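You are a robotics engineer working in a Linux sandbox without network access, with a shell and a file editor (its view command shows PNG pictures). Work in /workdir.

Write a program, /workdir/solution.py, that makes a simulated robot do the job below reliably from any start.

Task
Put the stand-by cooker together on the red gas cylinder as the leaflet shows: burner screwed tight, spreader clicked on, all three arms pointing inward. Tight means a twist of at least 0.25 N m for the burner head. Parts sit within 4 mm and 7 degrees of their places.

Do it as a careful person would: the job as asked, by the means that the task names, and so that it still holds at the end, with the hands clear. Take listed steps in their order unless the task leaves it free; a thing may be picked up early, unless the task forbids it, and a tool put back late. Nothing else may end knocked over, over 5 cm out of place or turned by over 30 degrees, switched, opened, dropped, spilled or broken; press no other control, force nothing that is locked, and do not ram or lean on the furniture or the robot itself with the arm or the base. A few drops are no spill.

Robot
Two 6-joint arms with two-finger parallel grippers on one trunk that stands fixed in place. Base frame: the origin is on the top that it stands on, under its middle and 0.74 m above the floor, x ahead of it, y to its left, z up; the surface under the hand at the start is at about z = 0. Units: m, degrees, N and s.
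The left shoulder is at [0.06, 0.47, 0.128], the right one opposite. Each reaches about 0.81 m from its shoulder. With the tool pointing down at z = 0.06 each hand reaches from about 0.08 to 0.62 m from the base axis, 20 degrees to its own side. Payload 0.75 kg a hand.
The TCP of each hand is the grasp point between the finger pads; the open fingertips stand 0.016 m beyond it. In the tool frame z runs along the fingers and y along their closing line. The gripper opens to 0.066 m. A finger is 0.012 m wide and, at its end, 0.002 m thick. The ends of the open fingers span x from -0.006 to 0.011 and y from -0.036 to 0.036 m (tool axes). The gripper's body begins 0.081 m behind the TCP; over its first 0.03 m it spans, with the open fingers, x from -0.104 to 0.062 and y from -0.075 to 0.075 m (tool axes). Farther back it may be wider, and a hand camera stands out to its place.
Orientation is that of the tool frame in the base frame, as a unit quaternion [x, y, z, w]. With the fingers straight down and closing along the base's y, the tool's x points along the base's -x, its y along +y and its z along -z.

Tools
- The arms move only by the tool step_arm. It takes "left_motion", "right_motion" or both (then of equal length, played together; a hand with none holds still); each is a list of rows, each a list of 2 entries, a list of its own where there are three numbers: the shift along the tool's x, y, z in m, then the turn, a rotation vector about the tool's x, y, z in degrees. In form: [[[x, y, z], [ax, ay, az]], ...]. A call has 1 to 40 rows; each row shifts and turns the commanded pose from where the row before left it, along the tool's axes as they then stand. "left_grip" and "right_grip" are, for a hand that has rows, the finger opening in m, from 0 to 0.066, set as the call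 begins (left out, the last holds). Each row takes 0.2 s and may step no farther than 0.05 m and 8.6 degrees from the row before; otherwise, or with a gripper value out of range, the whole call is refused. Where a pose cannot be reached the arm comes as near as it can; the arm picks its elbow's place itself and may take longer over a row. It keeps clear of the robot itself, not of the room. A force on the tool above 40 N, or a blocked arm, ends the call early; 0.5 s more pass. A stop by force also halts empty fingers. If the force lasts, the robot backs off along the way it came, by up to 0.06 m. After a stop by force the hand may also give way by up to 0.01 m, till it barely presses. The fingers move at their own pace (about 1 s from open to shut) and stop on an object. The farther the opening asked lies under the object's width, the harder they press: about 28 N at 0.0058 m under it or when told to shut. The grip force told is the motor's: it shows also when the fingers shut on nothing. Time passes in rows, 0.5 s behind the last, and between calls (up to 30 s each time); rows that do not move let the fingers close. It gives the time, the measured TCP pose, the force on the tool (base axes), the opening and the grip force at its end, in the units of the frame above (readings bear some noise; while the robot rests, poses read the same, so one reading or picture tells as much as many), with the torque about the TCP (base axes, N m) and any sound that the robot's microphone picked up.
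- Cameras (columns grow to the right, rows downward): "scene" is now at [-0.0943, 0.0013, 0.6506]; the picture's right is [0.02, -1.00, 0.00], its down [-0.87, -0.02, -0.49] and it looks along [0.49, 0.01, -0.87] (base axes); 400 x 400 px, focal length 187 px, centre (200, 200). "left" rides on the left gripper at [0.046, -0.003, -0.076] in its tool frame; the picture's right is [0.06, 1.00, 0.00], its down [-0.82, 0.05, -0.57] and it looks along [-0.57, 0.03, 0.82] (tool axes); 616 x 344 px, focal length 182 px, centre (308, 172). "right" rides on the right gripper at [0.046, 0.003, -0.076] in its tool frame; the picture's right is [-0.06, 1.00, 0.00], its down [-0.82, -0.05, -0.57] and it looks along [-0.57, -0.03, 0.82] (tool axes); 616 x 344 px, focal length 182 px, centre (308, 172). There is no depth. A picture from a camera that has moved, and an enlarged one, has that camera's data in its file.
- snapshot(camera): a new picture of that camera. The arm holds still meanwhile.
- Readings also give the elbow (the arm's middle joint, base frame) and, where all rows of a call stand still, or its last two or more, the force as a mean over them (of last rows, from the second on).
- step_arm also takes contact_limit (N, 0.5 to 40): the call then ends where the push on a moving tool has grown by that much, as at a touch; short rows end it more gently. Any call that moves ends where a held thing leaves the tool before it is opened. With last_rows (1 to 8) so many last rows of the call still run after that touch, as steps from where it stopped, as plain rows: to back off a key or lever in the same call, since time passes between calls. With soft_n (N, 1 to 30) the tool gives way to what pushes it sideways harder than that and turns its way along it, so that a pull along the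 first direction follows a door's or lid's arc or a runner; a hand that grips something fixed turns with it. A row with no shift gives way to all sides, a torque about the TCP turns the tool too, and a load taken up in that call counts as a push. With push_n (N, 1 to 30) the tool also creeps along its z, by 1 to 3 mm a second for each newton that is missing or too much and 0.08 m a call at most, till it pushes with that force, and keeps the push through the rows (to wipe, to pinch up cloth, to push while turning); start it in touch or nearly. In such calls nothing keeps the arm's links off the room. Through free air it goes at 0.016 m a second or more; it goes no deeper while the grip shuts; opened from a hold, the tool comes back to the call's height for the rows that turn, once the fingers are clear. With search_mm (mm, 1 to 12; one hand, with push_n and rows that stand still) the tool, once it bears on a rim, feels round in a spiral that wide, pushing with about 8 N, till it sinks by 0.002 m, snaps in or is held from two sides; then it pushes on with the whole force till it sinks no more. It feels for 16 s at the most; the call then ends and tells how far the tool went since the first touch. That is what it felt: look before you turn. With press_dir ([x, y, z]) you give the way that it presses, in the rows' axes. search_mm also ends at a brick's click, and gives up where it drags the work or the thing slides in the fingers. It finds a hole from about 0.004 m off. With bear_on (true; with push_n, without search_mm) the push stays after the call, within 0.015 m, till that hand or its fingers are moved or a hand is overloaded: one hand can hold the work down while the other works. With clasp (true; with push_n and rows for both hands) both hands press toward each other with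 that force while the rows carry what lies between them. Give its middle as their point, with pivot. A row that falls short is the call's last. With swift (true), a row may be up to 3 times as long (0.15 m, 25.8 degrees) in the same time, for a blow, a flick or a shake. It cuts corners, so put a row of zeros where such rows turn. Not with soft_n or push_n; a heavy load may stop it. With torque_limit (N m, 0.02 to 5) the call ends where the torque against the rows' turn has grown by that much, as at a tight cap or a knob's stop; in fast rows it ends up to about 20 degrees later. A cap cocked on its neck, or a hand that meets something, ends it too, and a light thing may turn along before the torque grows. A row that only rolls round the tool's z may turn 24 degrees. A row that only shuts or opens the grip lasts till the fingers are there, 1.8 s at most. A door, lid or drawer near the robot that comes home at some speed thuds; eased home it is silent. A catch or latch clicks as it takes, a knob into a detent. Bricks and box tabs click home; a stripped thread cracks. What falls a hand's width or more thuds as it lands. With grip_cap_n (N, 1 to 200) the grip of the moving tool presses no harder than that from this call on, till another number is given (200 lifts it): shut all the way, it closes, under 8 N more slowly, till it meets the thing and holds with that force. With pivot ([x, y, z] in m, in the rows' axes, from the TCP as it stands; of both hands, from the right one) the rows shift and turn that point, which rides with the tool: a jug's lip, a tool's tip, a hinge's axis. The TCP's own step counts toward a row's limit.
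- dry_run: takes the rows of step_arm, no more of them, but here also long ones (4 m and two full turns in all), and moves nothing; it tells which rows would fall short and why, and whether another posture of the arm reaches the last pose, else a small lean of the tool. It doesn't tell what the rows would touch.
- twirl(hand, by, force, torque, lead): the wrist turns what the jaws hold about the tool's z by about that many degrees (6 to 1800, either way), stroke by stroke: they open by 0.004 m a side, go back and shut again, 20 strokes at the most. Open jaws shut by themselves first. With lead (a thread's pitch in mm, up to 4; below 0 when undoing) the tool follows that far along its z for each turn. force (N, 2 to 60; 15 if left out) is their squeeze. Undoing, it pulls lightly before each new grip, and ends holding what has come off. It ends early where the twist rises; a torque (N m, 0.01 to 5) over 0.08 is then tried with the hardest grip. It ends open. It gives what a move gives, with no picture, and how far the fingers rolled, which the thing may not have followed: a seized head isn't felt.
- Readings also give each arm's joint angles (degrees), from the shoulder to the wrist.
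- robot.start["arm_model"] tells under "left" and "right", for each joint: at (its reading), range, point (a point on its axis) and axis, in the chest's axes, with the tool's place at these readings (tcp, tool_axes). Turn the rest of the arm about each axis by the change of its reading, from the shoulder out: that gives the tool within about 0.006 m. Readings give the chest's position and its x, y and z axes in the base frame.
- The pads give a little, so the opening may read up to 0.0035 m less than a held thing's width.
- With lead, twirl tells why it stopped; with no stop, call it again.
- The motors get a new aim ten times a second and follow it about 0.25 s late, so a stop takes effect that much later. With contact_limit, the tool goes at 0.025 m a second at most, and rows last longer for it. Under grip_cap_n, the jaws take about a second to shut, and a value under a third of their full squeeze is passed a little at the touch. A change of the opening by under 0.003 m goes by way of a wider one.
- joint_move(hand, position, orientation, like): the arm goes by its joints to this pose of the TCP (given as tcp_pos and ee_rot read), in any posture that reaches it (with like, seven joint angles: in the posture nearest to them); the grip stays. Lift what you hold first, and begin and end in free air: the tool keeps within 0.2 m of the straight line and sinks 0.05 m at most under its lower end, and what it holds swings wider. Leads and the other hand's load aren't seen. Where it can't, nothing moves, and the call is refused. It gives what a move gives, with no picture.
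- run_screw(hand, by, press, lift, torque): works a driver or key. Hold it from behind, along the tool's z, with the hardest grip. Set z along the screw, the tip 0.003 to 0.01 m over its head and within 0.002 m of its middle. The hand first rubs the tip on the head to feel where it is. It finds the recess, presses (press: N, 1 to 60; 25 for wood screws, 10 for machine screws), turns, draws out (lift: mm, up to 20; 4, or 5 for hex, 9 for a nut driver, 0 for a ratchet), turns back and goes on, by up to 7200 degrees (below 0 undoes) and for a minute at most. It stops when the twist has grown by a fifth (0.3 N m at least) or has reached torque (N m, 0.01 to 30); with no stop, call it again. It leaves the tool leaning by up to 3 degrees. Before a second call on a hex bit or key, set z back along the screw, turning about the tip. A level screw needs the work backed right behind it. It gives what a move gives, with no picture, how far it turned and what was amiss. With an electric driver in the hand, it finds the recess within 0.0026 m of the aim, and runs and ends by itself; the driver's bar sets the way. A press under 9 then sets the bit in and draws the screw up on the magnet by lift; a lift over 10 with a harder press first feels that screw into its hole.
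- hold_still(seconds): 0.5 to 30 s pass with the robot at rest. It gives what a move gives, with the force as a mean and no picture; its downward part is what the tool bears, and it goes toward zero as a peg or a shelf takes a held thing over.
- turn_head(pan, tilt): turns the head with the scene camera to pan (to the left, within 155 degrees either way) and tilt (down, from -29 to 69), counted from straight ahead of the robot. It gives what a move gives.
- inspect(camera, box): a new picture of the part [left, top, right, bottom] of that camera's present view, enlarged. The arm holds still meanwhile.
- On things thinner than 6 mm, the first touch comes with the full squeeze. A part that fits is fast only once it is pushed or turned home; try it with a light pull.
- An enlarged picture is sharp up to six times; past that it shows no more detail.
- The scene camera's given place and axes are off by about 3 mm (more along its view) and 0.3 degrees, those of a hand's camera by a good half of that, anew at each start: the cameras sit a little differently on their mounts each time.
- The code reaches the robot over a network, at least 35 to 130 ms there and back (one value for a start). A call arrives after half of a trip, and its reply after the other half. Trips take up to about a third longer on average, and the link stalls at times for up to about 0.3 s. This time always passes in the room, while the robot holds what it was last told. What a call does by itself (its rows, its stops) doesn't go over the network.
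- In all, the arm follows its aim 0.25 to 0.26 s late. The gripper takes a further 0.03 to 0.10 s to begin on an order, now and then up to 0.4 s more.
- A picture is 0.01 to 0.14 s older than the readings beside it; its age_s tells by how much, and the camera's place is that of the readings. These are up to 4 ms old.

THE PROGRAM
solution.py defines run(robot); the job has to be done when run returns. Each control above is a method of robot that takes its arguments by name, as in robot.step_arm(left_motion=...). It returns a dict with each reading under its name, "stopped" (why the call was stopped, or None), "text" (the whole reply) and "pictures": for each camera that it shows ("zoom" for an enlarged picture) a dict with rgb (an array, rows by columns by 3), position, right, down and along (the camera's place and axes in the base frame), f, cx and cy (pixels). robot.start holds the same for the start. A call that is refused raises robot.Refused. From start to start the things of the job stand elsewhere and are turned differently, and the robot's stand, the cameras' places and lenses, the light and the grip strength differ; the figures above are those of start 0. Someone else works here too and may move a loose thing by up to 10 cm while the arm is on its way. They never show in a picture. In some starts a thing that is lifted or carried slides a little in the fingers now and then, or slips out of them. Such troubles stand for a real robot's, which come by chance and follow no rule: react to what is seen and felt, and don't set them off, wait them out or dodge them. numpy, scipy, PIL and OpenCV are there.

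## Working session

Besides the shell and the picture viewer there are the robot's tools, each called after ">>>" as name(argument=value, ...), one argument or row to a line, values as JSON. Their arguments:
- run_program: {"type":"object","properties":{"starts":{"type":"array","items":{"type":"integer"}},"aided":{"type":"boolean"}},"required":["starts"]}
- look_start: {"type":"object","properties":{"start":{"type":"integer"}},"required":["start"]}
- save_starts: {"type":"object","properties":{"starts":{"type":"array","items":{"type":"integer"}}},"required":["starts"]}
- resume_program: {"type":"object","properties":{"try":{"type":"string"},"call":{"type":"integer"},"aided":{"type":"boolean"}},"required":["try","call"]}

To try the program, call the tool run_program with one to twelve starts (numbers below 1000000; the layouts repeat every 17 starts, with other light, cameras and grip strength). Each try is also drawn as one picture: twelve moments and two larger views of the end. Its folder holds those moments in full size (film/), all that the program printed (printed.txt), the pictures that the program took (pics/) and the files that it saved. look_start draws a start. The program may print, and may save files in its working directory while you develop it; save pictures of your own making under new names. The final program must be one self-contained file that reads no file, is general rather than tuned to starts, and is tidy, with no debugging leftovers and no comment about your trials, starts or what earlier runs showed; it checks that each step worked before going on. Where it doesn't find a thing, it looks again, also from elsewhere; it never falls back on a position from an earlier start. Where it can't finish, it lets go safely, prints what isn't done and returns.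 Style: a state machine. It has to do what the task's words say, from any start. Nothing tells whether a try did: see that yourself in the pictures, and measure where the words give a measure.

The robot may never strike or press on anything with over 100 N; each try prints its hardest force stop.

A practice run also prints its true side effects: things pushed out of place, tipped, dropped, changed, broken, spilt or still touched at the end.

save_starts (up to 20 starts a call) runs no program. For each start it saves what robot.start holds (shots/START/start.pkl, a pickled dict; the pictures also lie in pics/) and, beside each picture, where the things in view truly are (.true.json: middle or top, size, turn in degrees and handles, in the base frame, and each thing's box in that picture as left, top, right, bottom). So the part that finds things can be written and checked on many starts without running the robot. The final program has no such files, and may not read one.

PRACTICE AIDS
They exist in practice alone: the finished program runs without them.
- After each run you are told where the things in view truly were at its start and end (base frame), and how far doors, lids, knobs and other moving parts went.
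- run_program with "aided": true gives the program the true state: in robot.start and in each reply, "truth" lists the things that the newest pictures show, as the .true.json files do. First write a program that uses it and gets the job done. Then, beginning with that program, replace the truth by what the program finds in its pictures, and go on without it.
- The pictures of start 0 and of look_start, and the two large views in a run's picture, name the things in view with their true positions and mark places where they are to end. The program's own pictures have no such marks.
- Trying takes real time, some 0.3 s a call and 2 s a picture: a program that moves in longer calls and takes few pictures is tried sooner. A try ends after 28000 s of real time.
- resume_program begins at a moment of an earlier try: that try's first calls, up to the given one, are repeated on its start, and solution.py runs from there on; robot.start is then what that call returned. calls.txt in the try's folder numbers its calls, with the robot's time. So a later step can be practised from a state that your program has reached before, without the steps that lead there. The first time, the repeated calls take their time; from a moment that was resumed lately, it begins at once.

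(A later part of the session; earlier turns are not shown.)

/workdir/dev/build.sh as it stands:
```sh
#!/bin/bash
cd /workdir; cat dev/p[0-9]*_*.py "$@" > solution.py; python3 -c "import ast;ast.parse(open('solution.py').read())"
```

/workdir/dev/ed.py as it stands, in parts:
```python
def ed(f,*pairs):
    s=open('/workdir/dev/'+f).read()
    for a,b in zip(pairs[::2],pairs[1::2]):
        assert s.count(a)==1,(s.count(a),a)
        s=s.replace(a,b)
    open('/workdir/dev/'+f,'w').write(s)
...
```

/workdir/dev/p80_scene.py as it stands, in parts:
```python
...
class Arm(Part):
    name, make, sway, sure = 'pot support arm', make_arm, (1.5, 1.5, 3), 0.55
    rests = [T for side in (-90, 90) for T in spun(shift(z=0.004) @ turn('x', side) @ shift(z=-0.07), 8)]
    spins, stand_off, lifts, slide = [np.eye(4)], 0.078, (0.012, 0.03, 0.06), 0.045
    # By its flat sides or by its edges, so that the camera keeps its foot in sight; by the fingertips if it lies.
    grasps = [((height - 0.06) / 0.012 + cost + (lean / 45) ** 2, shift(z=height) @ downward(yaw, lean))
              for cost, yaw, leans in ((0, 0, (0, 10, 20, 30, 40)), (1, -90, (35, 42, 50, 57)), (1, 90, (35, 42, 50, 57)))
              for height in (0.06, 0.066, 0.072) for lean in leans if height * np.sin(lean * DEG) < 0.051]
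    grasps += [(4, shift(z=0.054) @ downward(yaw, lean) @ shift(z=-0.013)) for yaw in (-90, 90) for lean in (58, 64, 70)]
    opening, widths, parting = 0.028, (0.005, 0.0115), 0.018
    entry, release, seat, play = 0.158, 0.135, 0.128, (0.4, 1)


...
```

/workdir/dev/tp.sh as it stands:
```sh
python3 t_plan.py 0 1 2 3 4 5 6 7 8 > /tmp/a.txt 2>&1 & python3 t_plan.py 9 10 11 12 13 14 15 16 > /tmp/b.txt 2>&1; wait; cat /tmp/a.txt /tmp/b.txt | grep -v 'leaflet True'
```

```bash
cd /workdir/dev; cat t_plan.py xlog.py xres.py ed.py lg.sh; cat util.py | head -60; nproc; ls ../runs
```

```text
from all import *
from t_reach import truth
import time, types, glob as _g
def mkscene(n):
    T=truth(n); sc=Scene()
    c=T['small gas cylinder'][0]; sc.cylinder.expect(shift(*c['centre'][:2])@turn('z',c['yaw']+90))
    ho=T['arm holder'][0]; sc.holder.expect(shift(*ho['centre'][:2])@turn('z',ho['yaw']+180)@shift(-0.014))
    d=pickle.load(open(_g.glob(f'/workdir/runs/*_start{170+n}/data.pkl')[0],'rb')); cam=types.SimpleNamespace(body=Body(Shape(),np.eye(4)))
    cam.whole=View(d['whole'],cam.body,camera_pose(d['whole'])); cam.view=lambda p:cam.whole; ok=sc.spot(sc.leaflet,cam,[cam.whole]); print('  leaflet',ok,sc.leaflet.T[:2,3],heading(sc.leaflet.T[:3,0]).round())
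    for name,p in(('wind shield',sc.shield),('burner head',sc.head),('flame spreader',sc.spreader)):
        t=T[name][0]
        p.expect(shift(*t['centre'][:2],t['foot_top_z'][0]))
        if p is sc.head and t['tilt']>40: p.expect(shift(*t['centre'][:2],0.026)@turn('z',90)@turn('y',78)@shift(z=-.039))
    for t in sc.things[:6]: t.known=True
    return sc
def desc(h,T): 
    q=h.joints_for(T); return f"e{q[2]:.0f} r{q[3]:.0f} p{q[4]:.0f}"
if __name__=='__main__':
  for n in map(int,sys.argv[1:]):
    robot=types.SimpleNamespace(start=start(n)); hands=[Hand(robot,h) for h in('left','right')]
    sc=mkscene(n); P=Planner(sc,hands); o=[]; t0=time.time()
    def lean(G): return f"{angle(G[:3,2],-UP)*np.sign(G[2,0]*-1):.0f}"
    for k in range(9):
        part=[p for p in (sc.shield,sc.head,sc.spreader,*sc.arms) if p not in sc.mounted][:1]
        if not part: break
        part=part[0]
        try: m=P.arm_move() if isinstance(part,Arm) else P.move(part)
        except Setback as e: o.append(str(e)); 
        else:
            part=m.part
            kind='FEW'[int(round(-heading(m.grasp[:3,1])/90+1))%3] if isinstance(part,Arm) else part.name.split()[1][:2]
            src=sc.arms.index(part) if isinstance(part,Arm) else ''
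            o.append(f"{m.hand.name[0]}{kind}{src}{'*' if part in sc.mounted else ''}>{round(heading(m.place[:3,3])/120)%3 if isinstance(part,Arm) else ''} L{lean(m.grasp)} [{desc(m.hand,part.world@m.spin@m.grasp)}>{desc(m.hand,sc.cylinder.T@m.place@shift(z=part.entry)@m.grasp)}]")
            part.place(sc.cylinder.T@m.place@shift(z=part.seat),sc.cylinder)
        if part not in sc.mounted: sc.mounted.append(part)
        if part is sc.head:
            h,G,a,b=P.stroke(); o.append(f"TURN {h.name[0]} L{lean(G)} {a-b} {desc(h,sc.cylinder.T@shift(z=.163)@turn('z',a)@G)}")
    print(n,' '.join(o),f'{time.time()-t0:.0f}s',flush=True)


# ======== dev logging (not part of the final program)
import pickle, time, traceback, functools
np.set_printoptions(precision=1, suppress=True, linewidth=200)
LOG = None
JOB = [None]
NCALL = [0]
def log(*a):
    global LOG
    if LOG is None: LOG = open('log.txt', 'w')
    print(*a, file=LOG, flush=True)
def v6(T): return np.r_[T[:3, 3] / MM, rotvec(T) / DEG]
NV = [0]
def show(view, bodies, name=''):
    im = cv2.resize(view.rgb, None, fx=1.3, fy=1.3, interpolation=cv2.INTER_CUBIC)
    for i, b in enumerate(bodies):
        rows = view.outline(b, [*bodies, view.carrier])
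        for p in view.marks(b.world, rows)[0]:
            q = p * 1.3 - 0.5
            if np.abs(q).max() < 1e4: cv2.circle(im, (int(q[0] * 16), int(q[1] * 16)), 13, [(0, 255, 0), (0, 255, 255), (255, 0, 255), (255, 255, 0)][i % 4], -1, cv2.LINE_AA, 4)
    NV[0] += 1
    cv2.imwrite(f'v{NV[0]:03d}_{name.replace(" ", "")}.jpg', im[..., ::-1], [cv2.IMWRITE_JPEG_QUALITY, 85])
    return f'v{NV[0]:03d}'
def snap(view, name):
    sc = JOB[0].scene
    tag = show(view, [t for t in sc.things if t.located or t.parent is not None and t.parent.parent is None and not isinstance(t.parent, Thing)], name)
    pickle.dump(dict(rgb=cv2.imencode('.png', view.rgb)[1], f=view.f, c=view.centre, carrier=view.carrier.world, mount=view.mount, width=JOB[0].hand.value('width'),
                     things=[(t.world, t.located, sc.things.index(t.parent) if t.parent in sc.things else None if t.parent is None else 'hand') for t in sc.things],
                     grasp=JOB[0].move and JOB[0].move.grasp), open(f'{tag}.pkl', 'wb'))
    return tag
def patch(cls, name):
    def deco(f):
        old = getattr(cls, name)
        @functools.wraps(old)
        def new(self, *a, **k): return f(old, self, *a, **k)
        setattr(cls, name, new)
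    return deco
class Counting:
    def __init__(self, robot): self._r = robot
    def __getattr__(self, n):
        f = getattr(self._r, n)
        if n in ('start', 'Refused') or not callable(f): return f
        def g(**k):
            NCALL[0] += 1
            r = f(**k)
            if 'truth' in r:
                for t in r['truth']: TRUTH[t['name']] = t
            return r
        return g
TRUTH = {}
@patch(Hand, 'call')
def _(old, h, control, **k):
    r = old(h, control, **k)
    extra = [l for l in h.reply['text'].split('\n') if 'heard' in l or 'push' in l or 'felt' in l]
    opts = {a: b for a, b in k.items() if a in ('contact_limit', 'torque_limit', 'push_n') or 'grip' in a}
    log(f"      #{NCALL[0]} {h.name[0]} {control[:4]}{len(k.get(h.name + '_motion', []))} {opts or ''} t={h.reply['t']:.0f} p={h.pose[:3, 3] / MM} F={np.array(h.value('ft_force'))} tw={h.twist:.2f} r={h.joints[5]:.1f} w={h.value('width') / MM:.1f} {(r or '')[:90]} {extra or ''}")
    return r
@patch(Hand, 'glide')
def _(old, h, route, *a, **k):
    q0 = h.joints; r = old(h, route, *a, **k)
    f = lambda v: ' '.join(f'{x:.2f}' for x in v)
    last = route[-2] if len(route) > 1 else q0
    log(f"        J {h.name[0]} {int(bool(r))} {int(bool(JOB[0].scene.held))} q {f(h.joints)} went {f(route[-1] - last)} lag {f(h.linkage.inverse(h.aim) - h.joints)} err {f(h.joints - route[-1])} mm {(h.pose - h.pose_at(route[-1]))[:3, 3] / MM}")
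    return r
for _n in 'survey calibrate search choose pick lift lay carry mate lower click release check screw tighten finish recover give_up'.split():
    if hasattr(Job, _n):
        @patch(Job, _n)
        def _(old, job, *a, n=_n):
            m = job.move
            log(f"== {n} #{NCALL[0]} t={max(h.reply['t'] for h in job.hands):.0f} real={time.time() - T0[0]:.0f}" + (f" {m.hand.name} {m.part.name} grasp{v6(m.grasp)} place{v6(m.place)}" if n in ('pick', 'mate') else ''))
            try: return old(job, *a)
            except Exception as e:
                log('!!', n, repr(e) if isinstance(e, Setback) else traceback.format_exc()); raise
@patch(Scene, 'spot')
def _(old, sc, thing, camera, views):
    r = old(sc, thing, camera, views); log('  spot', thing.name, r, v6(thing.world)); return r
_sweep = sweep
def sweep(view, shape, poses, shifts, step, *a, **k):
    t = time.time(); r = _sweep(view, shape, poses, shifts, step, *a, **k)
    log(f'     sweep {len(poses)}x{len(shifts)} {time.time() - t:.1f}s', [(round(float(m), 2), (b.T[:3, 3] / MM).round().tolist()) for m, b in r[:3]]); LASTVIEW[0] = view
    return r
LASTVIEW = [None]
_orient = orient
def orient(view, body, *a, **k):
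    T = view.carrier.T; r = _orient(view, body, *a, **k); log('   orient', round(r, 2), v6(inv(T) @ view.carrier.T), show(view, [body, view.carrier], 'orient')); return r
@patch(Hand, 'calibrate')
def _(old, h, looks, body):
    r = old(h, looks, body); log('  calibrated', h.name, round(r, 1), h.trim, 'mount', v6(h.mount @ inv(h.read_mount))); return r
@patch(Scene, 'sight')
def _(old, sc, hand, thing, *a, **k):
    T = thing.world
    try: return old(sc, hand, thing, *a, **k)
    finally: log('  sight', thing.name, v6(thing.world), 'moved', (thing.world - T)[:3, 3] / MM, snap(LASTVIEW[0], 'sight_' + thing.name))
@patch(Scene, 'refine')
def _(old, sc, views, doubts, *a, **k):
    before = [t.T for t in doubts]; r = old(sc, views, doubts, *a, **k)
    log('  refine', [f'{t.name[:4]} {v6(inv(B) @ t.T)}' for t, B in zip(doubts, before)], ' '.join(f'{t.name.split()[-1][:2]}{m * 100:.0f}' for t, m in r.items() if m), snap(views[-1], 'refine')); return r
@patch(Scene, 'gauge')
def _(old, sc, view, part, grasp):
    T = part.T @ grasp; r = old(sc, view, part, grasp); log('  gauge', round(r, 2), v6(T), '->', v6(part.T @ grasp), snap(view, 'gauge')); return r
@patch(Scene, 'fathom')
def _(old, sc, view, part, place):
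    r = old(sc, view, part, place); log('  fathom', round(r, 2), v6(inv(place) @ part.T), snap(view, 'fathom')); return r
@patch(Scene, 'hoisted')
def _(old, sc, view, height):
    r = old(sc, view, height); log('  hoisted', r); return r
@patch(Scene, 'sheathed')
def _(old, sc, view, arm):
    r = old(sc, view, arm); log('  sheathed', r); return r
@patch(Scene, 'swivel')
def _(old, sc, view):
    T = sc.cylinder.T; old(sc, view); d = v6(inv(T) @ sc.cylinder.T)
    if abs(d[5]) > 0.01: log('  SWIVEL', d)
@patch(Scene, 'recall')
def _(old, sc, part, camera):
    r = old(sc, part, camera); log('  recall', part.name, r); return r
@patch(Job, 'look')
def _(old, job):
    r = old(job); log('  LOOK', r / MM, 'tilt', v6(inv(job.scene.cylinder.world @ job.move.place) @ job.move.part.world)[3:]); return r
T0 = [0]
Job.PATIENCE = 3
def run(robot):
    robot = Counting(robot)
    if 'RESUME' in globals():
        robot.start = dict(robot.start, pictures={c: robot.snapshot(camera=c)['pictures'][c] for c in ('left', 'right')})
        if 'arm_model' not in robot.start: robot.start['arm_model'] = pickle.load(open('/workdir/shots/15/start.pkl', 'rb'))['arm_model']
    T0[0] = time.time(); JOB[0] = job = Job(robot)
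    for name in globals().get('RESUME', ()):
        part = getattr(job.scene, name); part.parent = job.scene.cylinder; part.expect(shift(z=part.seat), part.play); job.scene.mounted.append(part)
        job.tight |= name == 'head'
    try: job.run()
    except Exception: log(traceback.format_exc()); print('CRASH', traceback.format_exc()[-300:])
    finally: log('END', job.undone, dict(job.setbacks), f'real={time.time() - T0[0]:.0f} calls={NCALL[0]}')
RESUME = ('shield', 'head')
def ed(f,*pairs):
    s=open('/workdir/dev/'+f).read()
    for a,b in zip(pairs[::2],pairs[1::2]):
        assert s.count(a)==1,(s.count(a),a)
        s=s.replace(a,b)
    open('/workdir/dev/'+f,'w').write(s)
def cut(f,a,b,new):
    s=open('/workdir/dev/'+f).read(); assert s.count(a)==1,(s.count(a),a)
    i=s.index(a); j=s.index(b,i+len(a)) if b else len(s)
    open('/workdir/dev/'+f,'w').write(s[:i]+new+s[j:])
#!/bin/bash
# lg.sh RUN FROMCALL TOCALL [grep -v pattern]
awk -v a=$2 -v b=$3 '{ if (match($0,/#[0-9]+/)) n=substr($0,RSTART+1,RLENGTH-1)+0; if (n>=a && n<=b) print }' /workdir/runs/$1*/log.txt | grep -Ev "${4:-^ +J |sweep|spot}" | sed -E 's/ +/ /g; s/\[ /[/g; s/ \]/]/g' | cut -c1-${W:-170}
import json, numpy as np, cv2, glob, pickle
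from PIL import Image
np.set_printoptions(precision=4, suppress=True, linewidth=170)
def load(path):
    path = path[:-4] if path.endswith('.png') else path
    d = json.load(open(path + '.json'))
    p = {k: (np.array(v, float) if isinstance(v, list) else v) for k, v in d.items()}
    p['rgb'] = np.array(Image.open(path + '.png').convert('RGB'))
    return p
def grid(path, box, k, out='/tmp/g.png', step=10):
    im = np.array(Image.open(path).convert('RGB'))
    x0, y0, x1, y1 = box
    c = cv2.resize(im[y0:y1, x0:x1], None, fx=k, fy=k, interpolation=cv2.INTER_CUBIC)
    c = np.clip((c / 255.) ** 0.75 * 255, 0, 255).astype(np.uint8)
    for x in range(x0 - x0 % step + step, x1, step):
        cv2.line(c, ((x - x0) * k, 0), ((x - x0) * k, 6), (0, 255, 255), 1)
        if x % (2 * step) == 0: cv2.putText(c, str(x), ((x - x0) * k - 10, 18), 0, 0.35, (0, 255, 255))
    for y in range(y0 - y0 % step + step, y1, step):
        cv2.line(c, (0, (y - y0) * k), (6, (y - y0) * k), (0, 255, 255), 1)
        if y % (2 * step) == 0: cv2.putText(c, str(y), (8, (y - y0) * k + 4), 0, 0.35, (0, 255, 255))
    if out: Image.fromarray(c).save(out)
    return c
def draw(view, bodies, others=(), k=2, crop=True, pad=25, size=None):
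    im = view.rgb
    pts = []
    for i, b in enumerate(bodies):
        rows = view.outline(b, list(others) + list(bodies))
        pts.append(view.marks(b.world, rows)[0])
    allp = np.vstack(pts); allp = allp[view.holds(allp, 0)]
    x0, y0, x1, y1 = 0, 0, im.shape[1], im.shape[0]
    if crop and len(allp):
        x0, y0 = np.maximum(allp.min(0) - pad, 0).astype(int); x1, y1 = np.minimum(allp.max(0) + pad, view.size).astype(int)
    if size: k = min(size[0] / (x1 - x0), size[1] / (y1 - y0))
    c = cv2.resize(im[y0:y1, x0:x1], (int((x1 - x0) * k), int((y1 - y0) * k)), interpolation=cv2.INTER_CUBIC)
    c = np.clip((c / 255.) ** 0.8 * 255, 0, 255).astype(np.uint8)
    for i, P in enumerate(pts):
        for p in P:
            q = (p - [x0, y0]) * k - 0.5
            if np.abs(q).max() < 1e4: cv2.circle(c, (int(q[0] * 16), int(q[1] * 16)), 14, [(0, 255, 0), (0, 255, 255), (255, 0, 255), (255, 255, 0)][i % 4], -1, cv2.LINE_AA, 4)
    return c
def sheet(ims, out='/tmp/g.png', width=1600):
    rows = [[]]
    for im in ims:
        if rows[-1] and sum(i.shape[1] + 4 for i in rows[-1]) + im.shape[1] > width: rows.append([])
        rows[-1].append(im)
    H = sum(max(i.shape[0] for i in r) + 4 for r in rows); Wd = max(sum(i.shape[1] + 4 for i in r) for r in rows)
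    W = np.zeros((H, Wd, 3), np.uint8); y = 0
    for r in rows:
        x = 0
        for im in r: W[y:y + im.shape[0], x:x + im.shape[1]] = im; x += im.shape[1] + 4
        y += max(i.shape[0] for i in r) + 4
    Image.fromarray(W).save(out)
def label(im, s):
    im = np.ascontiguousarray(im)
    cv2.putText(im, s, (3, 13), 0, 0.42, (0, 0, 0), 3); cv2.putText(im, s, (3, 13), 0, 0.42, (255, 255, 0), 1); return im
2
003_start0
004_start1
004_start12
004_start2
004_start3
004_start5
005_start0
006_start0
006_start14
006_start7
007_start0
008_start0
009_start15
010_start15
011_start15
012_start15
013_start15
013_start32
014_start15
015_start15
016_start7
017_start170
017_start171
017_start172
017_start173
017_start174
017_start175
017_start176
017_start177
017_start178
018_start179
018_start180
018_start181
018_start182
018_start183
018_start184
018_start185
018_start186
019_start15
020_start15
021_start15
022_start15
023_start15
024_start15
025_start15
026_start15
027_start15
028_start15
029_start0
029_start1
029_start2
029_start4
029_start5
029_start6
```

```bash
cd /workdir/dev; python3 - <<'E'
from ed import *
ed('p80_scene.py', "opening, widths, parting = 0.028, (0.005, 0.0115), 0.018", "opening, widths, parting = 0.021, (0.005, 0.0115), 0.017")
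E
time bash tp.sh | sed -E 's/ \[[^]]*\]//g'
```

```text
0 lsh> L0 lhe> L20 TURN l L0 320 e49 r-0 p101 lsp> L10 rF0>2 L10 rW1>1 L42 rE2>0 L42 4s
1 lsh> L0 lhe> L10 TURN l L0 320 e73 r-0 p92 lsp> L0 rF1>0 L40 lF2>1 L0 lE0>2 L35 4s
2 lsh> L0 lhe> L50 TURN l L0 320 e64 r-0 p95 lsp> L10 rF0>2 L20 lF0*>1 L0 rF1>2 L20 rE2>0 L42 6s
3 lsh> L0 lhe> L50 TURN l L16 140 e39 r-16 p100 lsp> L20 rE2>0 L42 rW0>1 L42 rF1>2 L10 4s
4 lsh> L0 rhe> L10 TURN r L0 320 e62 r0 p96 lsp> L20 rE2>0 L35 rW0>1 L35 rF1>2 L0 4s
5 lsh> L0 lhe> L20 TURN l L0 320 e58 r-0 p98 lsp> L10 rE2>0 L42 lE1>1 L58 rF0>2 L10 5s
6 lsh> L10 lhe> L30 TURN r L0 320 e52 r0 p100 lsp> L-30 rF0>2 L0 rE2>0 L35 rW1>1 L35 4s
7 lsh> L0 lhe> L10 TURN l L0 320 e69 r-0 p93 lsp> L10 rE2>0 L42 rF1>2 L10 lF1*>1 L0 rF0>2 L10 4s
8 lsh> L-10 lhe> L20 TURN r L0 320 e39 r0 p105 lsp> L20 rW0>1 L35 rE2>0 L35 rF1>2 L0 3s
9 lsh> L0 lhe> L20 TURN l L0 320 e43 r-0 p103 lsp> L10 rF1>2 L10 rE0>0 L35 rW2>1 L42 2s
10 lsh> L0 lhe> L10 TURN l L0 320 e85 r-0 p89 lsp> L0 rF0>2 L40 lF2>0 L0 lE1>1 L35 3s
11 lsh> L0 lhe> L30 TURN l L0 320 e73 r-0 p92 lsp> L-10 rF0>2 L20 lF0*>1 L0 rF1>2 L20 lF1*>0 L0 rF2>2 L20 4s
12 lsh> L0 rhe> L20 TURN l L0 320 e59 r-0 p97 lsp> L-10 rF0>2 L10 rE2>0 L35 lE0*>1 L35 rF1>2 L10 4s
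13 lsh> L0 lhe> L10 TURN l L0 320 e65 r-0 p95 lsp> L10 rF0>2 L30 lF0*>1 L0 rF1>2 L30 rE2>0 L58 4s
14 lsh> L0 lhe> L20 TURN l L0 320 e44 r-0 p103 lsp> L10 rW0>1 L35 rE2>0 L42 rF1>2 L10 4s
15 lsh> L0 lhe> L10 TURN l L0 320 e72 r-0 p92 lsp> L0 rF0>2 L10 lF0*>1 L0 rE2>0 L35 rF1>2 L10 5s
16 lsh> L0 rhe> L20 TURN l L0 320 e48 r-0 p101 lsp> L10 rF0>2 L10 rE2>0 L35 rW1>1 L42 4s
real	0m46.884s
user	1m26.234s
sys	0m0.810s
```

```bash
cd /workdir; dev/build.sh dev/xlog.py; python3 -m pyflakes solution.py 2>&1 | head; python3 -c "
import importlib.util
print([m for m in ('pyflakes','pylint','flake8','ruff','mypy') if importlib.util.find_spec(m)])"; python3 -c "import solution"
```

```text
python3.13: No module named pyflakes
[]
```

>>> run_program(
  starts=[204,205,206,207,208,214,216,219],
  aided=true,
)

```text
start 204: the program ran to its end; ended at 886 s after 536 calls; force stops 0; side effects: none; picture: runs/030_start204/film.png
truly, at the start (base frame, m): small gas cylinder middle [0.315, 0.045, 0.089], turned -86.0 degrees; wind shield middle [0.12, 0.14, 0.017], turned 137.0 degrees; pot support arm middle [0.213, -0.155, 0.073], turned -86.0 degrees; pot support arm middle [0.268, -0.151, 0.073], turned -86.0 degrees; pot support arm middle [0.323, -0.147, 0.073], turned -86.0 degrees; burner head middle [0.489, 0.112, 0.032], turned -152.0 degrees; flame spreader middle [0.387, 0.247, 0.014], turned 72.0 degrees; arm holder middle [0.268, -0.155, 0.026], turned -86.0 degrees; burner board middle [0.428, 0.225, 0.011], turned -84.0 degrees; fresh quail egg middle [0.3, -0.305, 0.023], turned 139.0 degrees; fresh quail egg middle [0.25, -0.305, 0.023], turned 127.0 degrees; fresh quail egg middle [0.3, -0.355, 0.023], turned -177.0 degrees;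 fresh quail egg middle [0.25, -0.355, 0.023], turned 49.0 degrees; pulp egg holder middle [0.275, -0.355, 0.007], turned -90.0 degrees; fresh quail egg middle [0.3, -0.405, 0.023], turned -147.0 degrees; fresh quail egg middle [0.25, -0.405, 0.023], turned 5.0 degrees
truly, at the end (base frame, m): small gas cylinder middle [0.315, 0.044, 0.089], turned -88.0 degrees; wind shield middle [0.316, 0.044, 0.175], turned 31.0 degrees; pot support arm middle [0.37, 0.046, 0.185], turned 3.0 degrees; pot support arm middle [0.286, 0.09, 0.185], turned 122.0 degrees; pot support arm middle [0.29, -0.004, 0.185], turned -118.0 degrees; burner head middle [0.315, 0.044, 0.192], turned 160.0 degrees; flame spreader middle [0.315, 0.044, 0.223], turned -134.0 degrees; fresh quail egg middle [0.25, -0.405, 0.023], turned 5.0 degrees; fresh quail egg middle [0.3, -0.405, 0.023], turned -147.0 degrees; fresh quail egg middle [0.25, -0.355, 0.023], turned 49.0 degrees; fresh quail egg middle [0.3, -0.355, 0.023], turned -177.0 degrees; fresh quail egg middle [0.25, -0.305, 0.023], turned 127.0 degrees; pulp egg holder middle [0.275, -0.355, 0.007], turned -90.0 degrees; fresh quail egg middle [0.3, -0.305, 0.023], turned 139.0 degrees; egg rack base middle [0.34, -0.56, 0.016], turned -90.0 degrees; napkin middle [0.421, 0.406, 0.017], its own corners [[0.494, 0.496, 0.005], [0.332, 0.503, 0.005], [0.328, 0.308, 0.005], [0.52, 0.309, 0.031]], 43% lying open
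The cooker is put together.

start 205: the program ran to its end; ended at 810 s after 450 calls; force stops 0; side effects: none; picture: runs/030_start205/film.png
truly, at the start (base frame, m): small gas cylinder middle [0.351, 0.148, 0.089], turned 178.0 degrees; wind shield middle [0.106, 0.267, 0.017], turned -3.0 degrees; pot support arm middle [0.156, -0.04, 0.073], turned -124.0 degrees; pot support arm middle [0.202, -0.07, 0.073], turned -124.0 degrees; pot support arm middle [0.248, -0.101, 0.073], turned -124.0 degrees; burner head middle [0.1, 0.154, 0.032], turned 76.0 degrees; flame spreader middle [0.334, 0.359, 0.01], turned -150.0 degrees; burner board middle [0.371, 0.301, 0.011], turned -91.0 degrees; napkin middle [0.371, 0.506, 0.017], its own corners [[0.444, 0.596, 0.005], [0.282, 0.603, 0.005], [0.278, 0.408, 0.005], [0.47, 0.409, 0.031]], 43% lying open; egg rack base middle [0.29, -0.46, 0.016], turned -90.0 degrees; stand-by cooker leaflet middle [0.601, 0.213, 0.133], turned -93.0 degrees; fresh quail egg middle [0.25, -0.305, 0.023], turned -147.0 degrees; washing tray middle [0.373, 0.605, 0.02], turned -90.0 degrees; fresh quail egg middle [0.2, -0.305, 0.023], turned 5.0 degrees; fresh quail egg middle [0.25, -0.255, 0.023], turned -177.0 degrees; fresh quail egg middle [0.2, -0.255, 0.023], turned 49.0 degrees
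truly, at the end (base frame, m): small gas cylinder middle [0.354, 0.148, 0.089], turned 176.0 degrees; wind shield middle [0.354, 0.147, 0.175], turned -168.0 degrees; pot support arm middle [0.403, 0.172, 0.185], turned 26.0 degrees; pot support arm middle [0.35, 0.094, 0.185], turned -94.0 degrees; pot support arm middle [0.259, -0.098, 0.073], turned -121.0 degrees; burner head middle [0.354, 0.148, 0.192], turned 80.0 degrees; flame spreader middle [0.354, 0.148, 0.223], turned -4.0 degrees; egg rack base middle [0.29, -0.46, 0.016], turned -90.0 degrees; fresh quail egg middle [0.2, -0.305, 0.023], turned 5.0 degrees; fresh quail egg middle [0.25, -0.305, 0.023], turned -147.0 degrees; napkin middle [0.371, 0.506, 0.017], its own corners [[0.444, 0.596, 0.005], [0.282, 0.603, 0.005], [0.278, 0.408, 0.005], [0.47, 0.409, 0.031]], 43% lying open; fresh quail egg middle [0.2, -0.255, 0.023], turned 49.0 degrees; fresh quail egg middle [0.25, -0.255, 0.023], turned -177.0 degrees; pulp egg holder middle [0.225, -0.255, 0.007], turned -90.0 degrees; washing tray middle [0.373, 0.605, 0.02], turned -90.0 degrees; burner board middle [0.371, 0.301, 0.011], turned -91.0 degrees
lift: the pot support arm slid in the fingers
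lift: the holder came up with the arm
lift: the holder came up with the arm
lift: the holder came up with the arm
Not done: arm 3 in its socket

start 206: the program ran to its end; ended at 817 s after 463 calls; force stops 0; side effects: none; picture: runs/030_start206/film.png
truly, at the start (base frame, m): small gas cylinder middle [0.306, 0.08, 0.089], turned -99.0 degrees; wind shield middle [0.072, 0.161, 0.017], turned -173.0 degrees; pot support arm middle [0.298, -0.114, 0.073], turned -105.0 degrees; pot support arm middle [0.351, -0.128, 0.073], turned -105.0 degrees; pot support arm middle [0.404, -0.142, 0.073], turned -105.0 degrees; burner head middle [0.456, 0.311, 0.024], turned -7.0 degrees; flame spreader middle [0.248, 0.279, 0.006], turned 154.0 degrees; arm holder middle [0.35, -0.132, 0.026], turned -105.0 degrees; burner board middle [0.397, 0.249, 0.011], turned -90.0 degrees; fresh quail egg middle [0.25, -0.255, 0.023], turned 139.0 degrees; fresh quail egg middle [0.2, -0.255, 0.023], turned 127.0 degrees; fresh quail egg middle [0.25, -0.305, 0.023], turned -177.0 degrees; fresh quail egg middle [0.2, -0.305, 0.023], turned 49.0 degrees; pulp egg holder middle [0.225, -0.305, 0.007], turned -90.0 degrees; stand-by cooker leaflet middle [0.609, 0.096, 0.133], turned -91.0 degrees; upper egg tier middle [0.395, -0.295, 0.01], turned -90.0 degrees
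truly, at the end (base frame, m): small gas cylinder middle [0.306, 0.08, 0.089], turned -100.0 degrees; wind shield middle [0.307, 0.08, 0.175], turned 144.0 degrees; pot support arm middle [0.271, 0.039, 0.185], turned -130.0 degrees; pot support arm middle [0.36, 0.071, 0.185], turned -10.0 degrees; pot support arm middle [0.288, 0.131, 0.185], turned 110.0 degrees; burner head middle [0.306, 0.08, 0.192], turned 103.0 degrees; flame spreader middle [0.306, 0.08, 0.223], turned -135.0 degrees; fresh quail egg middle [0.2, -0.355, 0.023], turned 5.0 degrees; fresh quail egg middle [0.25, -0.355, 0.023], turned -147.0 degrees; egg rack base middle [0.29, -0.51, 0.016], turned -90.0 degrees; fresh quail egg middle [0.2, -0.305, 0.023], turned 49.0 degrees; fresh quail egg middle [0.25, -0.305, 0.023], turned -177.0 degrees; napkin middle [0.372, 0.46, 0.017], its own corners [[0.444, 0.55, 0.005], [0.281, 0.557, 0.005], [0.279, 0.362, 0.005], [0.473, 0.364, 0.031]], 43% lying open; pulp egg holder middle [0.225, -0.305, 0.007], turned -90.0 degrees; fresh quail egg middle [0.2, -0.255, 0.023], turned 127.0 degrees; fresh quail egg middle [0.25, -0.255, 0.023], turned 139.0 degrees
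pick: the left hand was stopped: stopped in row 2 (left hand): the force on the tool changed by as much as was asked; the commanded pose now lies on the row's line, as far along as the tool got
The cooker is put together.

start 207: the program ran to its end; ended at 297 s after 164 calls; force stops 0; side effects: none; picture: runs/030_start207/film.png
truly, at the start (base frame, m): small gas cylinder middle [0.327, 0.007, 0.089], turned -90.0 degrees; wind shield middle [0.226, 0.198, 0.017], turned 177.0 degrees; pot support arm middle [0.224, -0.15, 0.073], turned -101.0 degrees; pot support arm middle [0.278, -0.16, 0.073], turned -101.0 degrees; pot support arm middle [0.332, -0.171, 0.073], turned -101.0 degrees; burner head middle [0.49, 0.219, 0.024], turned -25.0 degrees; flame spreader middle [0.388, 0.166, 0.014], turned -98.0 degrees; arm holder middle [0.277, -0.165, 0.026], turned -101.0 degrees; burner board middle [0.428, 0.16, 0.011], turned -98.0 degrees; fresh quail egg middle [0.25, -0.355, 0.023], turned 127.0 degrees; fresh quail egg middle [0.3, -0.355, 0.023], turned 139.0 degrees; fresh quail egg middle [0.25, -0.405, 0.023], turned 49.0 degrees; fresh quail egg middle [0.3, -0.405, 0.023], turned -177.0 degrees; pulp egg holder middle [0.275, -0.405, 0.007], turned -90.0 degrees; napkin middle [0.421, 0.357, 0.017], its own corners [[0.494, 0.447, 0.005], [0.331, 0.455, 0.005], [0.328, 0.26, 0.005], [0.521, 0.261, 0.032]], 43% lying open; stand-by cooker leaflet middle [0.655, 0.0, 0.133], turned -90.0 degrees
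truly, at the end (base frame, m): small gas cylinder middle [0.327, 0.007, 0.089], turned -90.0 degrees; wind shield middle [0.327, 0.007, 0.175], turned 149.0 degrees; pot support arm middle [0.224, -0.15, 0.073], turned -101.0 degrees; pot support arm middle [0.278, -0.16, 0.073], turned -101.0 degrees; pot support arm middle [0.332, -0.171, 0.073], turned -101.0 degrees; burner head middle [0.491, 0.214, 0.024], turned -25.0 degrees; flame spreader middle [0.388, 0.166, 0.014], turned -98.0 degrees; fresh quail egg middle [0.25, -0.455, 0.023], turned 5.0 degrees; fresh quail egg middle [0.25, -0.405, 0.023], turned 49.0 degrees; fresh quail egg middle [0.3, -0.455, 0.023], turned -147.0 degrees; fresh quail egg middle [0.25, -0.355, 0.023], turned 127.0 degrees; fresh quail egg middle [0.3, -0.405, 0.023], turned -177.0 degrees; fresh quail egg middle [0.3, -0.355, 0.023], turned 139.0 degrees; pulp egg holder middle [0.275, -0.405, 0.007], turned -90.0 degrees; egg rack base middle [0.34, -0.61, 0.016], turned -90.0 degrees; tea towel middle [0.429, 0.537, 0.017], its own corners [[0.338, 0.629, 0.041], [0.337, 0.434, 0.006], [0.531, 0.43, 0.005], [0.514, 0.642, 0.007]], 39% lying open
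pick: the wind shield is not where it was
pick: the left hand was stopped: stopped in row 4 (left hand): the force on the tool changed by as much as was asked; the commanded pose now lies on the row's line, as far along as the tool got
pick: the left hand was stopped: stopped in row 6 (left hand): the force on the tool changed by as much as was asked; the commanded pose now lies on the row's line, as far along as the tool got
pick: the left hand was stopped: stopped in row 4 (left hand): the force on the tool changed by as much as was asked; the commanded pose now lies on the row's line, as far along as the tool got
pick: the left hand was stopped: stopped in row 4 (left hand): the force on the tool changed by as much as was asked; the commanded pose now lies on the row's line, as far along as the tool got
Not done: burner head on the stud, burner head screwed tight, flame spreader clicked on, arm 1 in its socket, arm 2 in its socket, arm 3 in its socket

start 208: the program ran to its end; ended at 226 s after 135 calls; force stops 0; side effects: none; picture: runs/030_start208/film.png
truly, at the start (base frame, m): small gas cylinder middle [0.224, -0.033, 0.089], turned -82.0 degrees; wind shield middle [0.142, 0.211, 0.017], turned 163.0 degrees; pot support arm middle [0.323, -0.196, 0.073], turned -106.0 degrees; pot support arm middle [0.376, -0.211, 0.073], turned -106.0 degrees; pot support arm middle [0.429, -0.226, 0.073], turned -106.0 degrees; burner head middle [0.412, -0.104, 0.032], turned 8.0 degrees; flame spreader middle [0.357, 0.192, 0.014], turned -94.0 degrees; arm holder middle [0.375, -0.215, 0.026], turned -106.0 degrees; fresh quail egg middle [0.25, -0.355, 0.023], turned 139.0 degrees; fresh quail egg middle [0.2, -0.355, 0.023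], turned 127.0 degrees; fresh quail egg middle [0.25, -0.405, 0.023], turned -177.0 degrees; burner board middle [0.396, 0.172, 0.011], turned -75.0 degrees; fresh quail egg middle [0.2, -0.405, 0.023], turned 49.0 degrees; pulp egg holder middle [0.225, -0.405, 0.007], turned -90.0 degrees; upper egg tier middle [0.395, -0.395, 0.01], turned -90.0 degrees; fresh quail egg middle [0.25, -0.455, 0.023], turned -147.0 degrees
truly, at the end (base frame, m): small gas cylinder middle [0.224, -0.033, 0.089], turned -82.0 degrees; wind shield middle [0.224, -0.033, 0.175], turned 62.0 degrees; pot support arm middle [0.323, -0.196, 0.073], turned -106.0 degrees; pot support arm middle [0.376, -0.211, 0.073], turned -106.0 degrees; pot support arm middle [0.429, -0.226, 0.073], turned -106.0 degrees; burner head middle [0.412, -0.104, 0.032], turned 8.0 degrees; flame spreader middle [0.357, 0.192, 0.014], turned -94.0 degrees; fresh quail egg middle [0.2, -0.455, 0.023], turned 5.0 degrees; fresh quail egg middle [0.25, -0.455, 0.023], turned -147.0 degrees; fresh quail egg middle [0.2, -0.405, 0.023], turned 49.0 degrees; fresh quail egg middle [0.25, -0.405, 0.023], turned -177.0 degrees; fresh quail egg middle [0.2, -0.355, 0.023], turned 127.0 degrees; fresh quail egg middle [0.25, -0.355, 0.023], turned 139.0 degrees; pulp egg holder middle [0.225, -0.405, 0.007], turned -90.0 degrees; egg rack base middle [0.29, -0.61, 0.016], turned -90.0 degrees; washing tray middle [0.373, 0.455, 0.02], turned -90.0 degrees
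choose: no hand can take the burner head to its place
choose: no hand can take the burner head to its place
choose: no hand can take the burner head to its place
choose: no hand can take the burner head to its place
Not done: burner head on the stud, burner head screwed tight, flame spreader clicked on, arm 1 in its socket, arm 2 in its socket, arm 3 in its socket

start 214: the program ran to its end; ended at 1172 s after 689 calls; force stops 0; side effects: none; picture: runs/030_start214/film.png
truly, at the start (base frame, m): small gas cylinder middle [0.315, 0.174, 0.089], turned -98.0 degrees; wind shield middle [0.223, 0.402, 0.017], turned -100.0 degrees; pot support arm middle [0.287, -0.024, 0.073], turned -81.0 degrees; pot support arm middle [0.341, -0.015, 0.073], turned -81.0 degrees; pot support arm middle [0.395, -0.007, 0.073], turned -81.0 degrees; burner head middle [0.475, 0.12, 0.032], turned -13.0 degrees; flame spreader middle [0.473, 0.206, 0.006], turned 104.0 degrees; egg rack base middle [0.34, -0.41, 0.016], turned -90.0 degrees; burner board middle [0.43, 0.352, 0.011], turned -90.0 degrees; fresh quail egg middle [0.3, -0.255, 0.023], turned -147.0 degrees; fresh quail egg middle [0.25, -0.255, 0.023], turned 5.0 degrees; napkin middle [0.421, 0.556, 0.017], its own corners [[0.494, 0.646, 0.005], [0.332, 0.653, 0.005], [0.328, 0.458, 0.005], [0.52, 0.459, 0.031]], 43% lying open; stand-by cooker leaflet middle [0.649, 0.203, 0.133], turned -88.0 degrees; fresh quail egg middle [0.3, -0.205, 0.023], turned -177.0 degrees; fresh quail egg middle [0.25, -0.205, 0.023], turned 49.0 degrees; pulp egg holder middle [0.275, -0.205, 0.007], turned -90.0 degrees
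truly, at the end (base frame, m): small gas cylinder middle [0.315, 0.175, 0.089], turned -100.0 degrees; wind shield middle [0.316, 0.175, 0.175], turned 161.0 degrees; pot support arm middle [0.369, 0.166, 0.185], turned -10.0 degrees; pot support arm middle [0.281, 0.133, 0.185], turned -130.0 degrees; pot support arm middle [0.297, 0.226, 0.185], turned 110.0 degrees; burner head middle [0.315, 0.175, 0.192], turned 4.0 degrees; flame spreader middle [0.315, 0.175, 0.223], turned 24.0 degrees; egg rack base middle [0.34, -0.41, 0.016], turned -90.0 degrees; fresh quail egg middle [0.25, -0.255, 0.023], turned 5.0 degrees; fresh quail egg middle [0.3, -0.255, 0.023], turned -147.0 degrees; napkin middle [0.421, 0.556, 0.017], its own corners [[0.494, 0.646, 0.005], [0.332, 0.653, 0.005], [0.328, 0.458, 0.005], [0.52, 0.459, 0.031]], 43% lying open; fresh quail egg middle [0.25, -0.205, 0.023], turned 49.0 degrees; burner board middle [0.43, 0.352, 0.011], turned -90.0 degrees; fresh quail egg middle [0.3, -0.205, 0.023], turned -177.0 degrees; pulp egg holder middle [0.275, -0.205, 0.007], turned -90.0 degrees; fresh quail egg middle [0.25, -0.155, 0.023], turned 127.0 degrees
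lift: the left hand was stopped: stopped in row 9 (left hand): the held thing left the tool; the commanded pose is now the measured one
lift: the holder came up with the arm
lift: the pot support arm slid in the fingers
lift: the holder came up with the arm
lift: the holder came up with the arm
The cooker is put together.

start 216: the program ran to its end; ended at 277 s after 163 calls; force stops 0; side effects: none; picture: runs/030_start216/film.png
truly, at the start (base frame, m): small gas cylinder middle [0.248, 0.035, 0.089], turned -103.0 degrees; wind shield middle [0.142, 0.235, 0.017], turned 13.0 degrees; pot support arm middle [0.207, -0.154, 0.073], turned -80.0 degrees; pot support arm middle [0.261, -0.145, 0.073], turned -80.0 degrees; pot support arm middle [0.315, -0.136, 0.073], turned -80.0 degrees; burner head middle [0.413, -0.122, 0.032], turned 138.0 degrees; flame spreader middle [0.381, 0.254, 0.012], turned 96.0 degrees; arm holder middle [0.262, -0.149, 0.026], turned -80.0 degrees; fresh quail egg middle [0.25, -0.305, 0.023], turned 139.0 degrees; fresh quail egg middle [0.2, -0.305, 0.023], turned 127.0 degrees; fresh quail egg middle [0.25, -0.355, 0.023], turned -177.0 degrees; burner board middle [0.348, 0.21, 0.011], turned -98.0 degrees; fresh quail egg middle [0.2, -0.355, 0.023], turned 49.0 degrees; upper egg tier middle [0.395, -0.345, 0.01], turned -90.0 degrees; pulp egg holder middle [0.225, -0.355, 0.007], turned -90.0 degrees; fresh quail egg middle [0.25, -0.405, 0.023], turned -147.0 degrees
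truly, at the end (base frame, m): small gas cylinder middle [0.248, 0.035, 0.089], turned -103.0 degrees; wind shield middle [0.249, 0.035, 0.175], turned -127.0 degrees; pot support arm middle [0.207, -0.154, 0.073], turned -80.0 degrees; pot support arm middle [0.261, -0.145, 0.073], turned -80.0 degrees; pot support arm middle [0.315, -0.136, 0.073], turned -80.0 degrees; burner head middle [0.427, -0.031, 0.026], turned 155.0 degrees; flame spreader middle [0.381, 0.254, 0.012], turned 96.0 degrees; fresh quail egg middle [0.2, -0.405, 0.023], turned 5.0 degrees; fresh quail egg middle [0.25, -0.405, 0.023], turned -147.0 degrees; fresh quail egg middle [0.2, -0.355, 0.023], turned 49.0 degrees; fresh quail egg middle [0.25, -0.355, 0.023], turned -177.0 degrees; fresh quail egg middle [0.2, -0.305, 0.023], turned 127.0 degrees; pulp egg holder middle [0.225, -0.355, 0.007], turned -90.0 degrees; egg rack base middle [0.29, -0.56, 0.016], turned -90.0 degrees; fresh quail egg middle [0.25, -0.305, 0.023], turned 139.0 degrees; napkin middle [0.371, 0.406, 0.017], its own corners [[0.444, 0.496, 0.005], [0.282, 0.503, 0.005], [0.278, 0.308, 0.005], [0.47, 0.309, 0.031]], 43% lying open
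choose: no hand can take the burner head to its place
choose: no hand can take the burner head to its place
pick: the burner head is not where it was
pick: the burner head is not where it was
Not done: burner head on the stud, burner head screwed tight, flame spreader clicked on, arm 1 in its socket, arm 2 in its socket, arm 3 in its socket

start 219: the program ran to its end; ended at 782 s after 450 calls; force stops 0; side effects: none; picture: runs/030_start219/film.png
truly, at the start (base frame, m): small gas cylinder middle [0.227, 0.068, 0.089], turned -91.0 degrees; wind shield middle [0.102, 0.261, 0.017], turned -86.0 degrees; pot support arm middle [0.122, -0.119, 0.073], turned -89.0 degrees; pot support arm middle [0.177, -0.118, 0.073], turned -89.0 degrees; pot support arm middle [0.232, -0.117, 0.073], turned -89.0 degrees; burner head middle [0.375, 0.171, 0.032], turned 52.0 degrees; flame spreader middle [0.277, 0.245, 0.014], turned 105.0 degrees; arm holder middle [0.177, -0.122, 0.026], turned -89.0 degrees; fresh quail egg middle [0.2, -0.255, 0.023], turned 139.0 degrees; burner board middle [0.344, 0.231, 0.011], turned -87.0 degrees; fresh quail egg middle [0.15, -0.255, 0.023], turned 127.0 degrees; stand-by cooker leaflet middle [0.537, 0.095, 0.133], turned -90.0 degrees; fresh quail egg middle [0.2, -0.305, 0.023], turned -177.0 degrees; upper egg tier middle [0.345, -0.295, 0.01], turned -90.0 degrees; fresh quail egg middle [0.15, -0.305, 0.023], turned 49.0 degrees; pulp egg holder middle [0.175, -0.305, 0.007], turned -90.0 degrees
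truly, at the end (base frame, m): small gas cylinder middle [0.231, 0.069, 0.089], turned -96.0 degrees; wind shield middle [0.231, 0.068, 0.175], turned 93.0 degrees; pot support arm middle [0.209, 0.119, 0.185], turned 114.0 degrees; pot support arm middle [0.285, 0.063, 0.185], turned -6.0 degrees; pot support arm middle [0.2, 0.025, 0.185], turned -126.0 degrees; burner head middle [0.231, 0.069, 0.192], turned 10.0 degrees; flame spreader middle [0.231, 0.069, 0.223], turned -52.0 degrees; fresh quail egg middle [0.2, -0.355, 0.023], turned -147.0 degrees; egg rack base middle [0.24, -0.51, 0.016], turned -90.0 degrees; fresh quail egg middle [0.15, -0.355, 0.023], turned 5.0 degrees; napkin middle [0.321, 0.456, 0.017], its own corners [[0.394, 0.546, 0.005], [0.232, 0.553, 0.005], [0.228, 0.358, 0.005], [0.42, 0.359, 0.031]], 43% lying open; fresh quail egg middle [0.2, -0.305, 0.023], turned -177.0 degrees; fresh quail egg middle [0.15, -0.305, 0.023], turned 49.0 degrees; washing tray middle [0.323, 0.555, 0.02], turned -90.0 degrees; pulp egg holder middle [0.175, -0.305, 0.007], turned -90.0 degrees; fresh quail egg middle [0.2, -0.255, 0.023], turned 139.0 degrees
The cooker is put together.
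```

```bash
cd /workdir; for s in 204 205 206 207 208 214 216 219; do echo "--- $s"; grep -E '^!!|^END' runs/030_start$s/log.txt | cut -c1-120; done; grep -E '^==|spot|calibrated' runs/030_start208/log.txt | sed -E 's/ +/ /g' | cut -c1-170 | head -40
```

```text
--- 204
END [] {} real=1384 calls=536
--- 205
!! lift Setback('the pot support arm slid in the fingers')
!! lift Setback('the holder came up with the arm')
!! lift Setback('the holder came up with the arm')
!! lift Setback('the holder came up with the arm')
END ['arm 3 in its socket'] {'arm 3 in its socket': 4} real=1168 calls=450
--- 206
!! pick Setback("the left hand was stopped: stopped in row 2 (left hand): the force on the tool changed by as much as wa
END [] {'arm 2 in its socket': 1} real=1228 calls=463
--- 207
!! pick Lost('the wind shield is not where it was')
!! pick Setback("the left hand was stopped: stopped in row 4 (left hand): the force on the tool changed by as much as wa
!! pick Setback("the left hand was stopped: stopped in row 6 (left hand): the force on the tool changed by as much as wa
!! pick Setback("the left hand was stopped: stopped in row 4 (left hand): the force on the tool changed by as much as wa
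!! pick Setback("the left hand was stopped: stopped in row 4 (left hand): the force on the tool changed by as much as wa
END ['burner head on the stud', 'burner head screwed tight', 'flame spreader clicked on', 'arm 1 in its socket', 'arm 2 
--- 208
!! choose Setback('no hand can take the burner head to its place')
!! choose Setback('no hand can take the burner head to its place')
!! choose Setback('no hand can take the burner head to its place')
!! choose Setback('no hand can take the burner head to its place')
END ['burner head on the stud', 'burner head screwed tight', 'flame spreader clicked on', 'arm 1 in its socket', 'arm 2 
--- 214
!! lift Setback('the left hand was stopped: stopped in row 9 (left hand): the held thing left the tool; the commanded po
!! lift Setback('the holder came up with the arm')
!! lift Setback('the pot support arm slid in the fingers')
!! lift Setback('the holder came up with the arm')
!! lift Setback('the holder came up with the arm')
END [] {'flame spreader clicked on': 1, 'arm 1 in its socket': 2, 'arm 3 in its socket': 2} real=1730 calls=689
--- 216
!! choose Setback('no hand can take the burner head to its place')
!! choose Setback('no hand can take the burner head to its place')
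!! pick Lost('the burner head is not where it was')
!! pick Lost('the burner head is not where it was')
END ['burner head on the stud', 'burner head screwed tight', 'flame spreader clicked on', 'arm 1 in its socket', 'arm 2 
--- 219
END [] {} real=1237 calls=450
== survey #0 t=0 real=0
 spot leaflet True [511.2 -4.7 0. -0.2 -4.9 -1.2]
 spot cylinder True [226.3 -32.6 -7.3 0. -0.1 8.2]
 spot arm holder True [ 372.3 -233.6 0. -0.5 -0.5 74.3]
 spot wind shield True [137.7 212.1 0. -0.5 0.3 0. ]
 spot burner head True [523.9 133.7 2. 3.5 -4. 0. ]
 spot flame spreader True [357.6 195.4 4. -0.4 0.9 0. ]
== calibrate #14 t=9 real=81
 calibrated right 0.6 [ 1. 0. 0.1 -4. -0.7 4. 0.8 -0.1 -1.8 -5.9 2.7 -0.3] mount [-2.1 0. 3.4 -0.1 0. 0.2]
 calibrated left 1.4 [-1.3 -0.6 0.2 4.3 -0.9 -0.5 0.5 -0.2 -1.9 -5. 4.2 0.2] mount [-1.1 -0.8 -2.1 0.1 -0. -0. ]
== choose #31 t=78 real=181
== pick #31 t=78 real=181 left wind shield grasp[ -55. -0. 36. -127.3 127.3 0. ] place[ 0. 0. 0. 0. 0. -80.]
== lift #39 t=104 real=198
== carry #41 t=108 real=205
== mate #45 t=122 real=229 left wind shield grasp[ -55. -0. 36. -127.3 127.3 0. ] place[ 0. 0. 0. 0. 0. -70.]
== lower #95 t=176 real=322
== release #101 t=181 real=332
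== check #103 t=186 real=336
== choose #105 t=186 real=341
== recover #105 t=186 real=342
== survey #107 t=192 real=345
 spot leaflet True [511.4 -5.2 0. -0.2 -4.8 -1.2]
 spot cylinder True [226.2 -32.4 -6.4 0.1 -0.2 8.2]
 spot arm holder True [ 371.9 -233. 0. -0.4 -0.5 74.3]
 spot burner head True [522.8 135.6 2. 5.9 -2.6 0. ]
 spot flame spreader True [357.6 195.1 4. -0.9 0.1 0. ]
== calibrate #117 t=197 real=372
== choose #117 t=197 real=372
== recover #117 t=197 real=373
== survey #117 t=197 real=373
 spot leaflet True [511.3 -5.2 0. -0.2 -4.9 -1.2]
 spot cylinder True [226.1 -32.4 -6.4 0.1 -0.2 8.2]
 spot arm holder True [ 371.9 -233. 0. -0.3 -0.5 74.3]
 spot burner head True [523. 134.7 2. 4.9 -3.1 0. ]
 spot flame spreader True [357.7 195.2 4. -0.7 -0.2 0. ]
== calibrate #126 t=197 real=396
== choose #126 t=197 real=396
== recover #126 t=197 real=397
== survey #126 t=197 real=397
 spot leaflet True [511.4 -5.1 0. -0.2 -4.7 -1.2]
```

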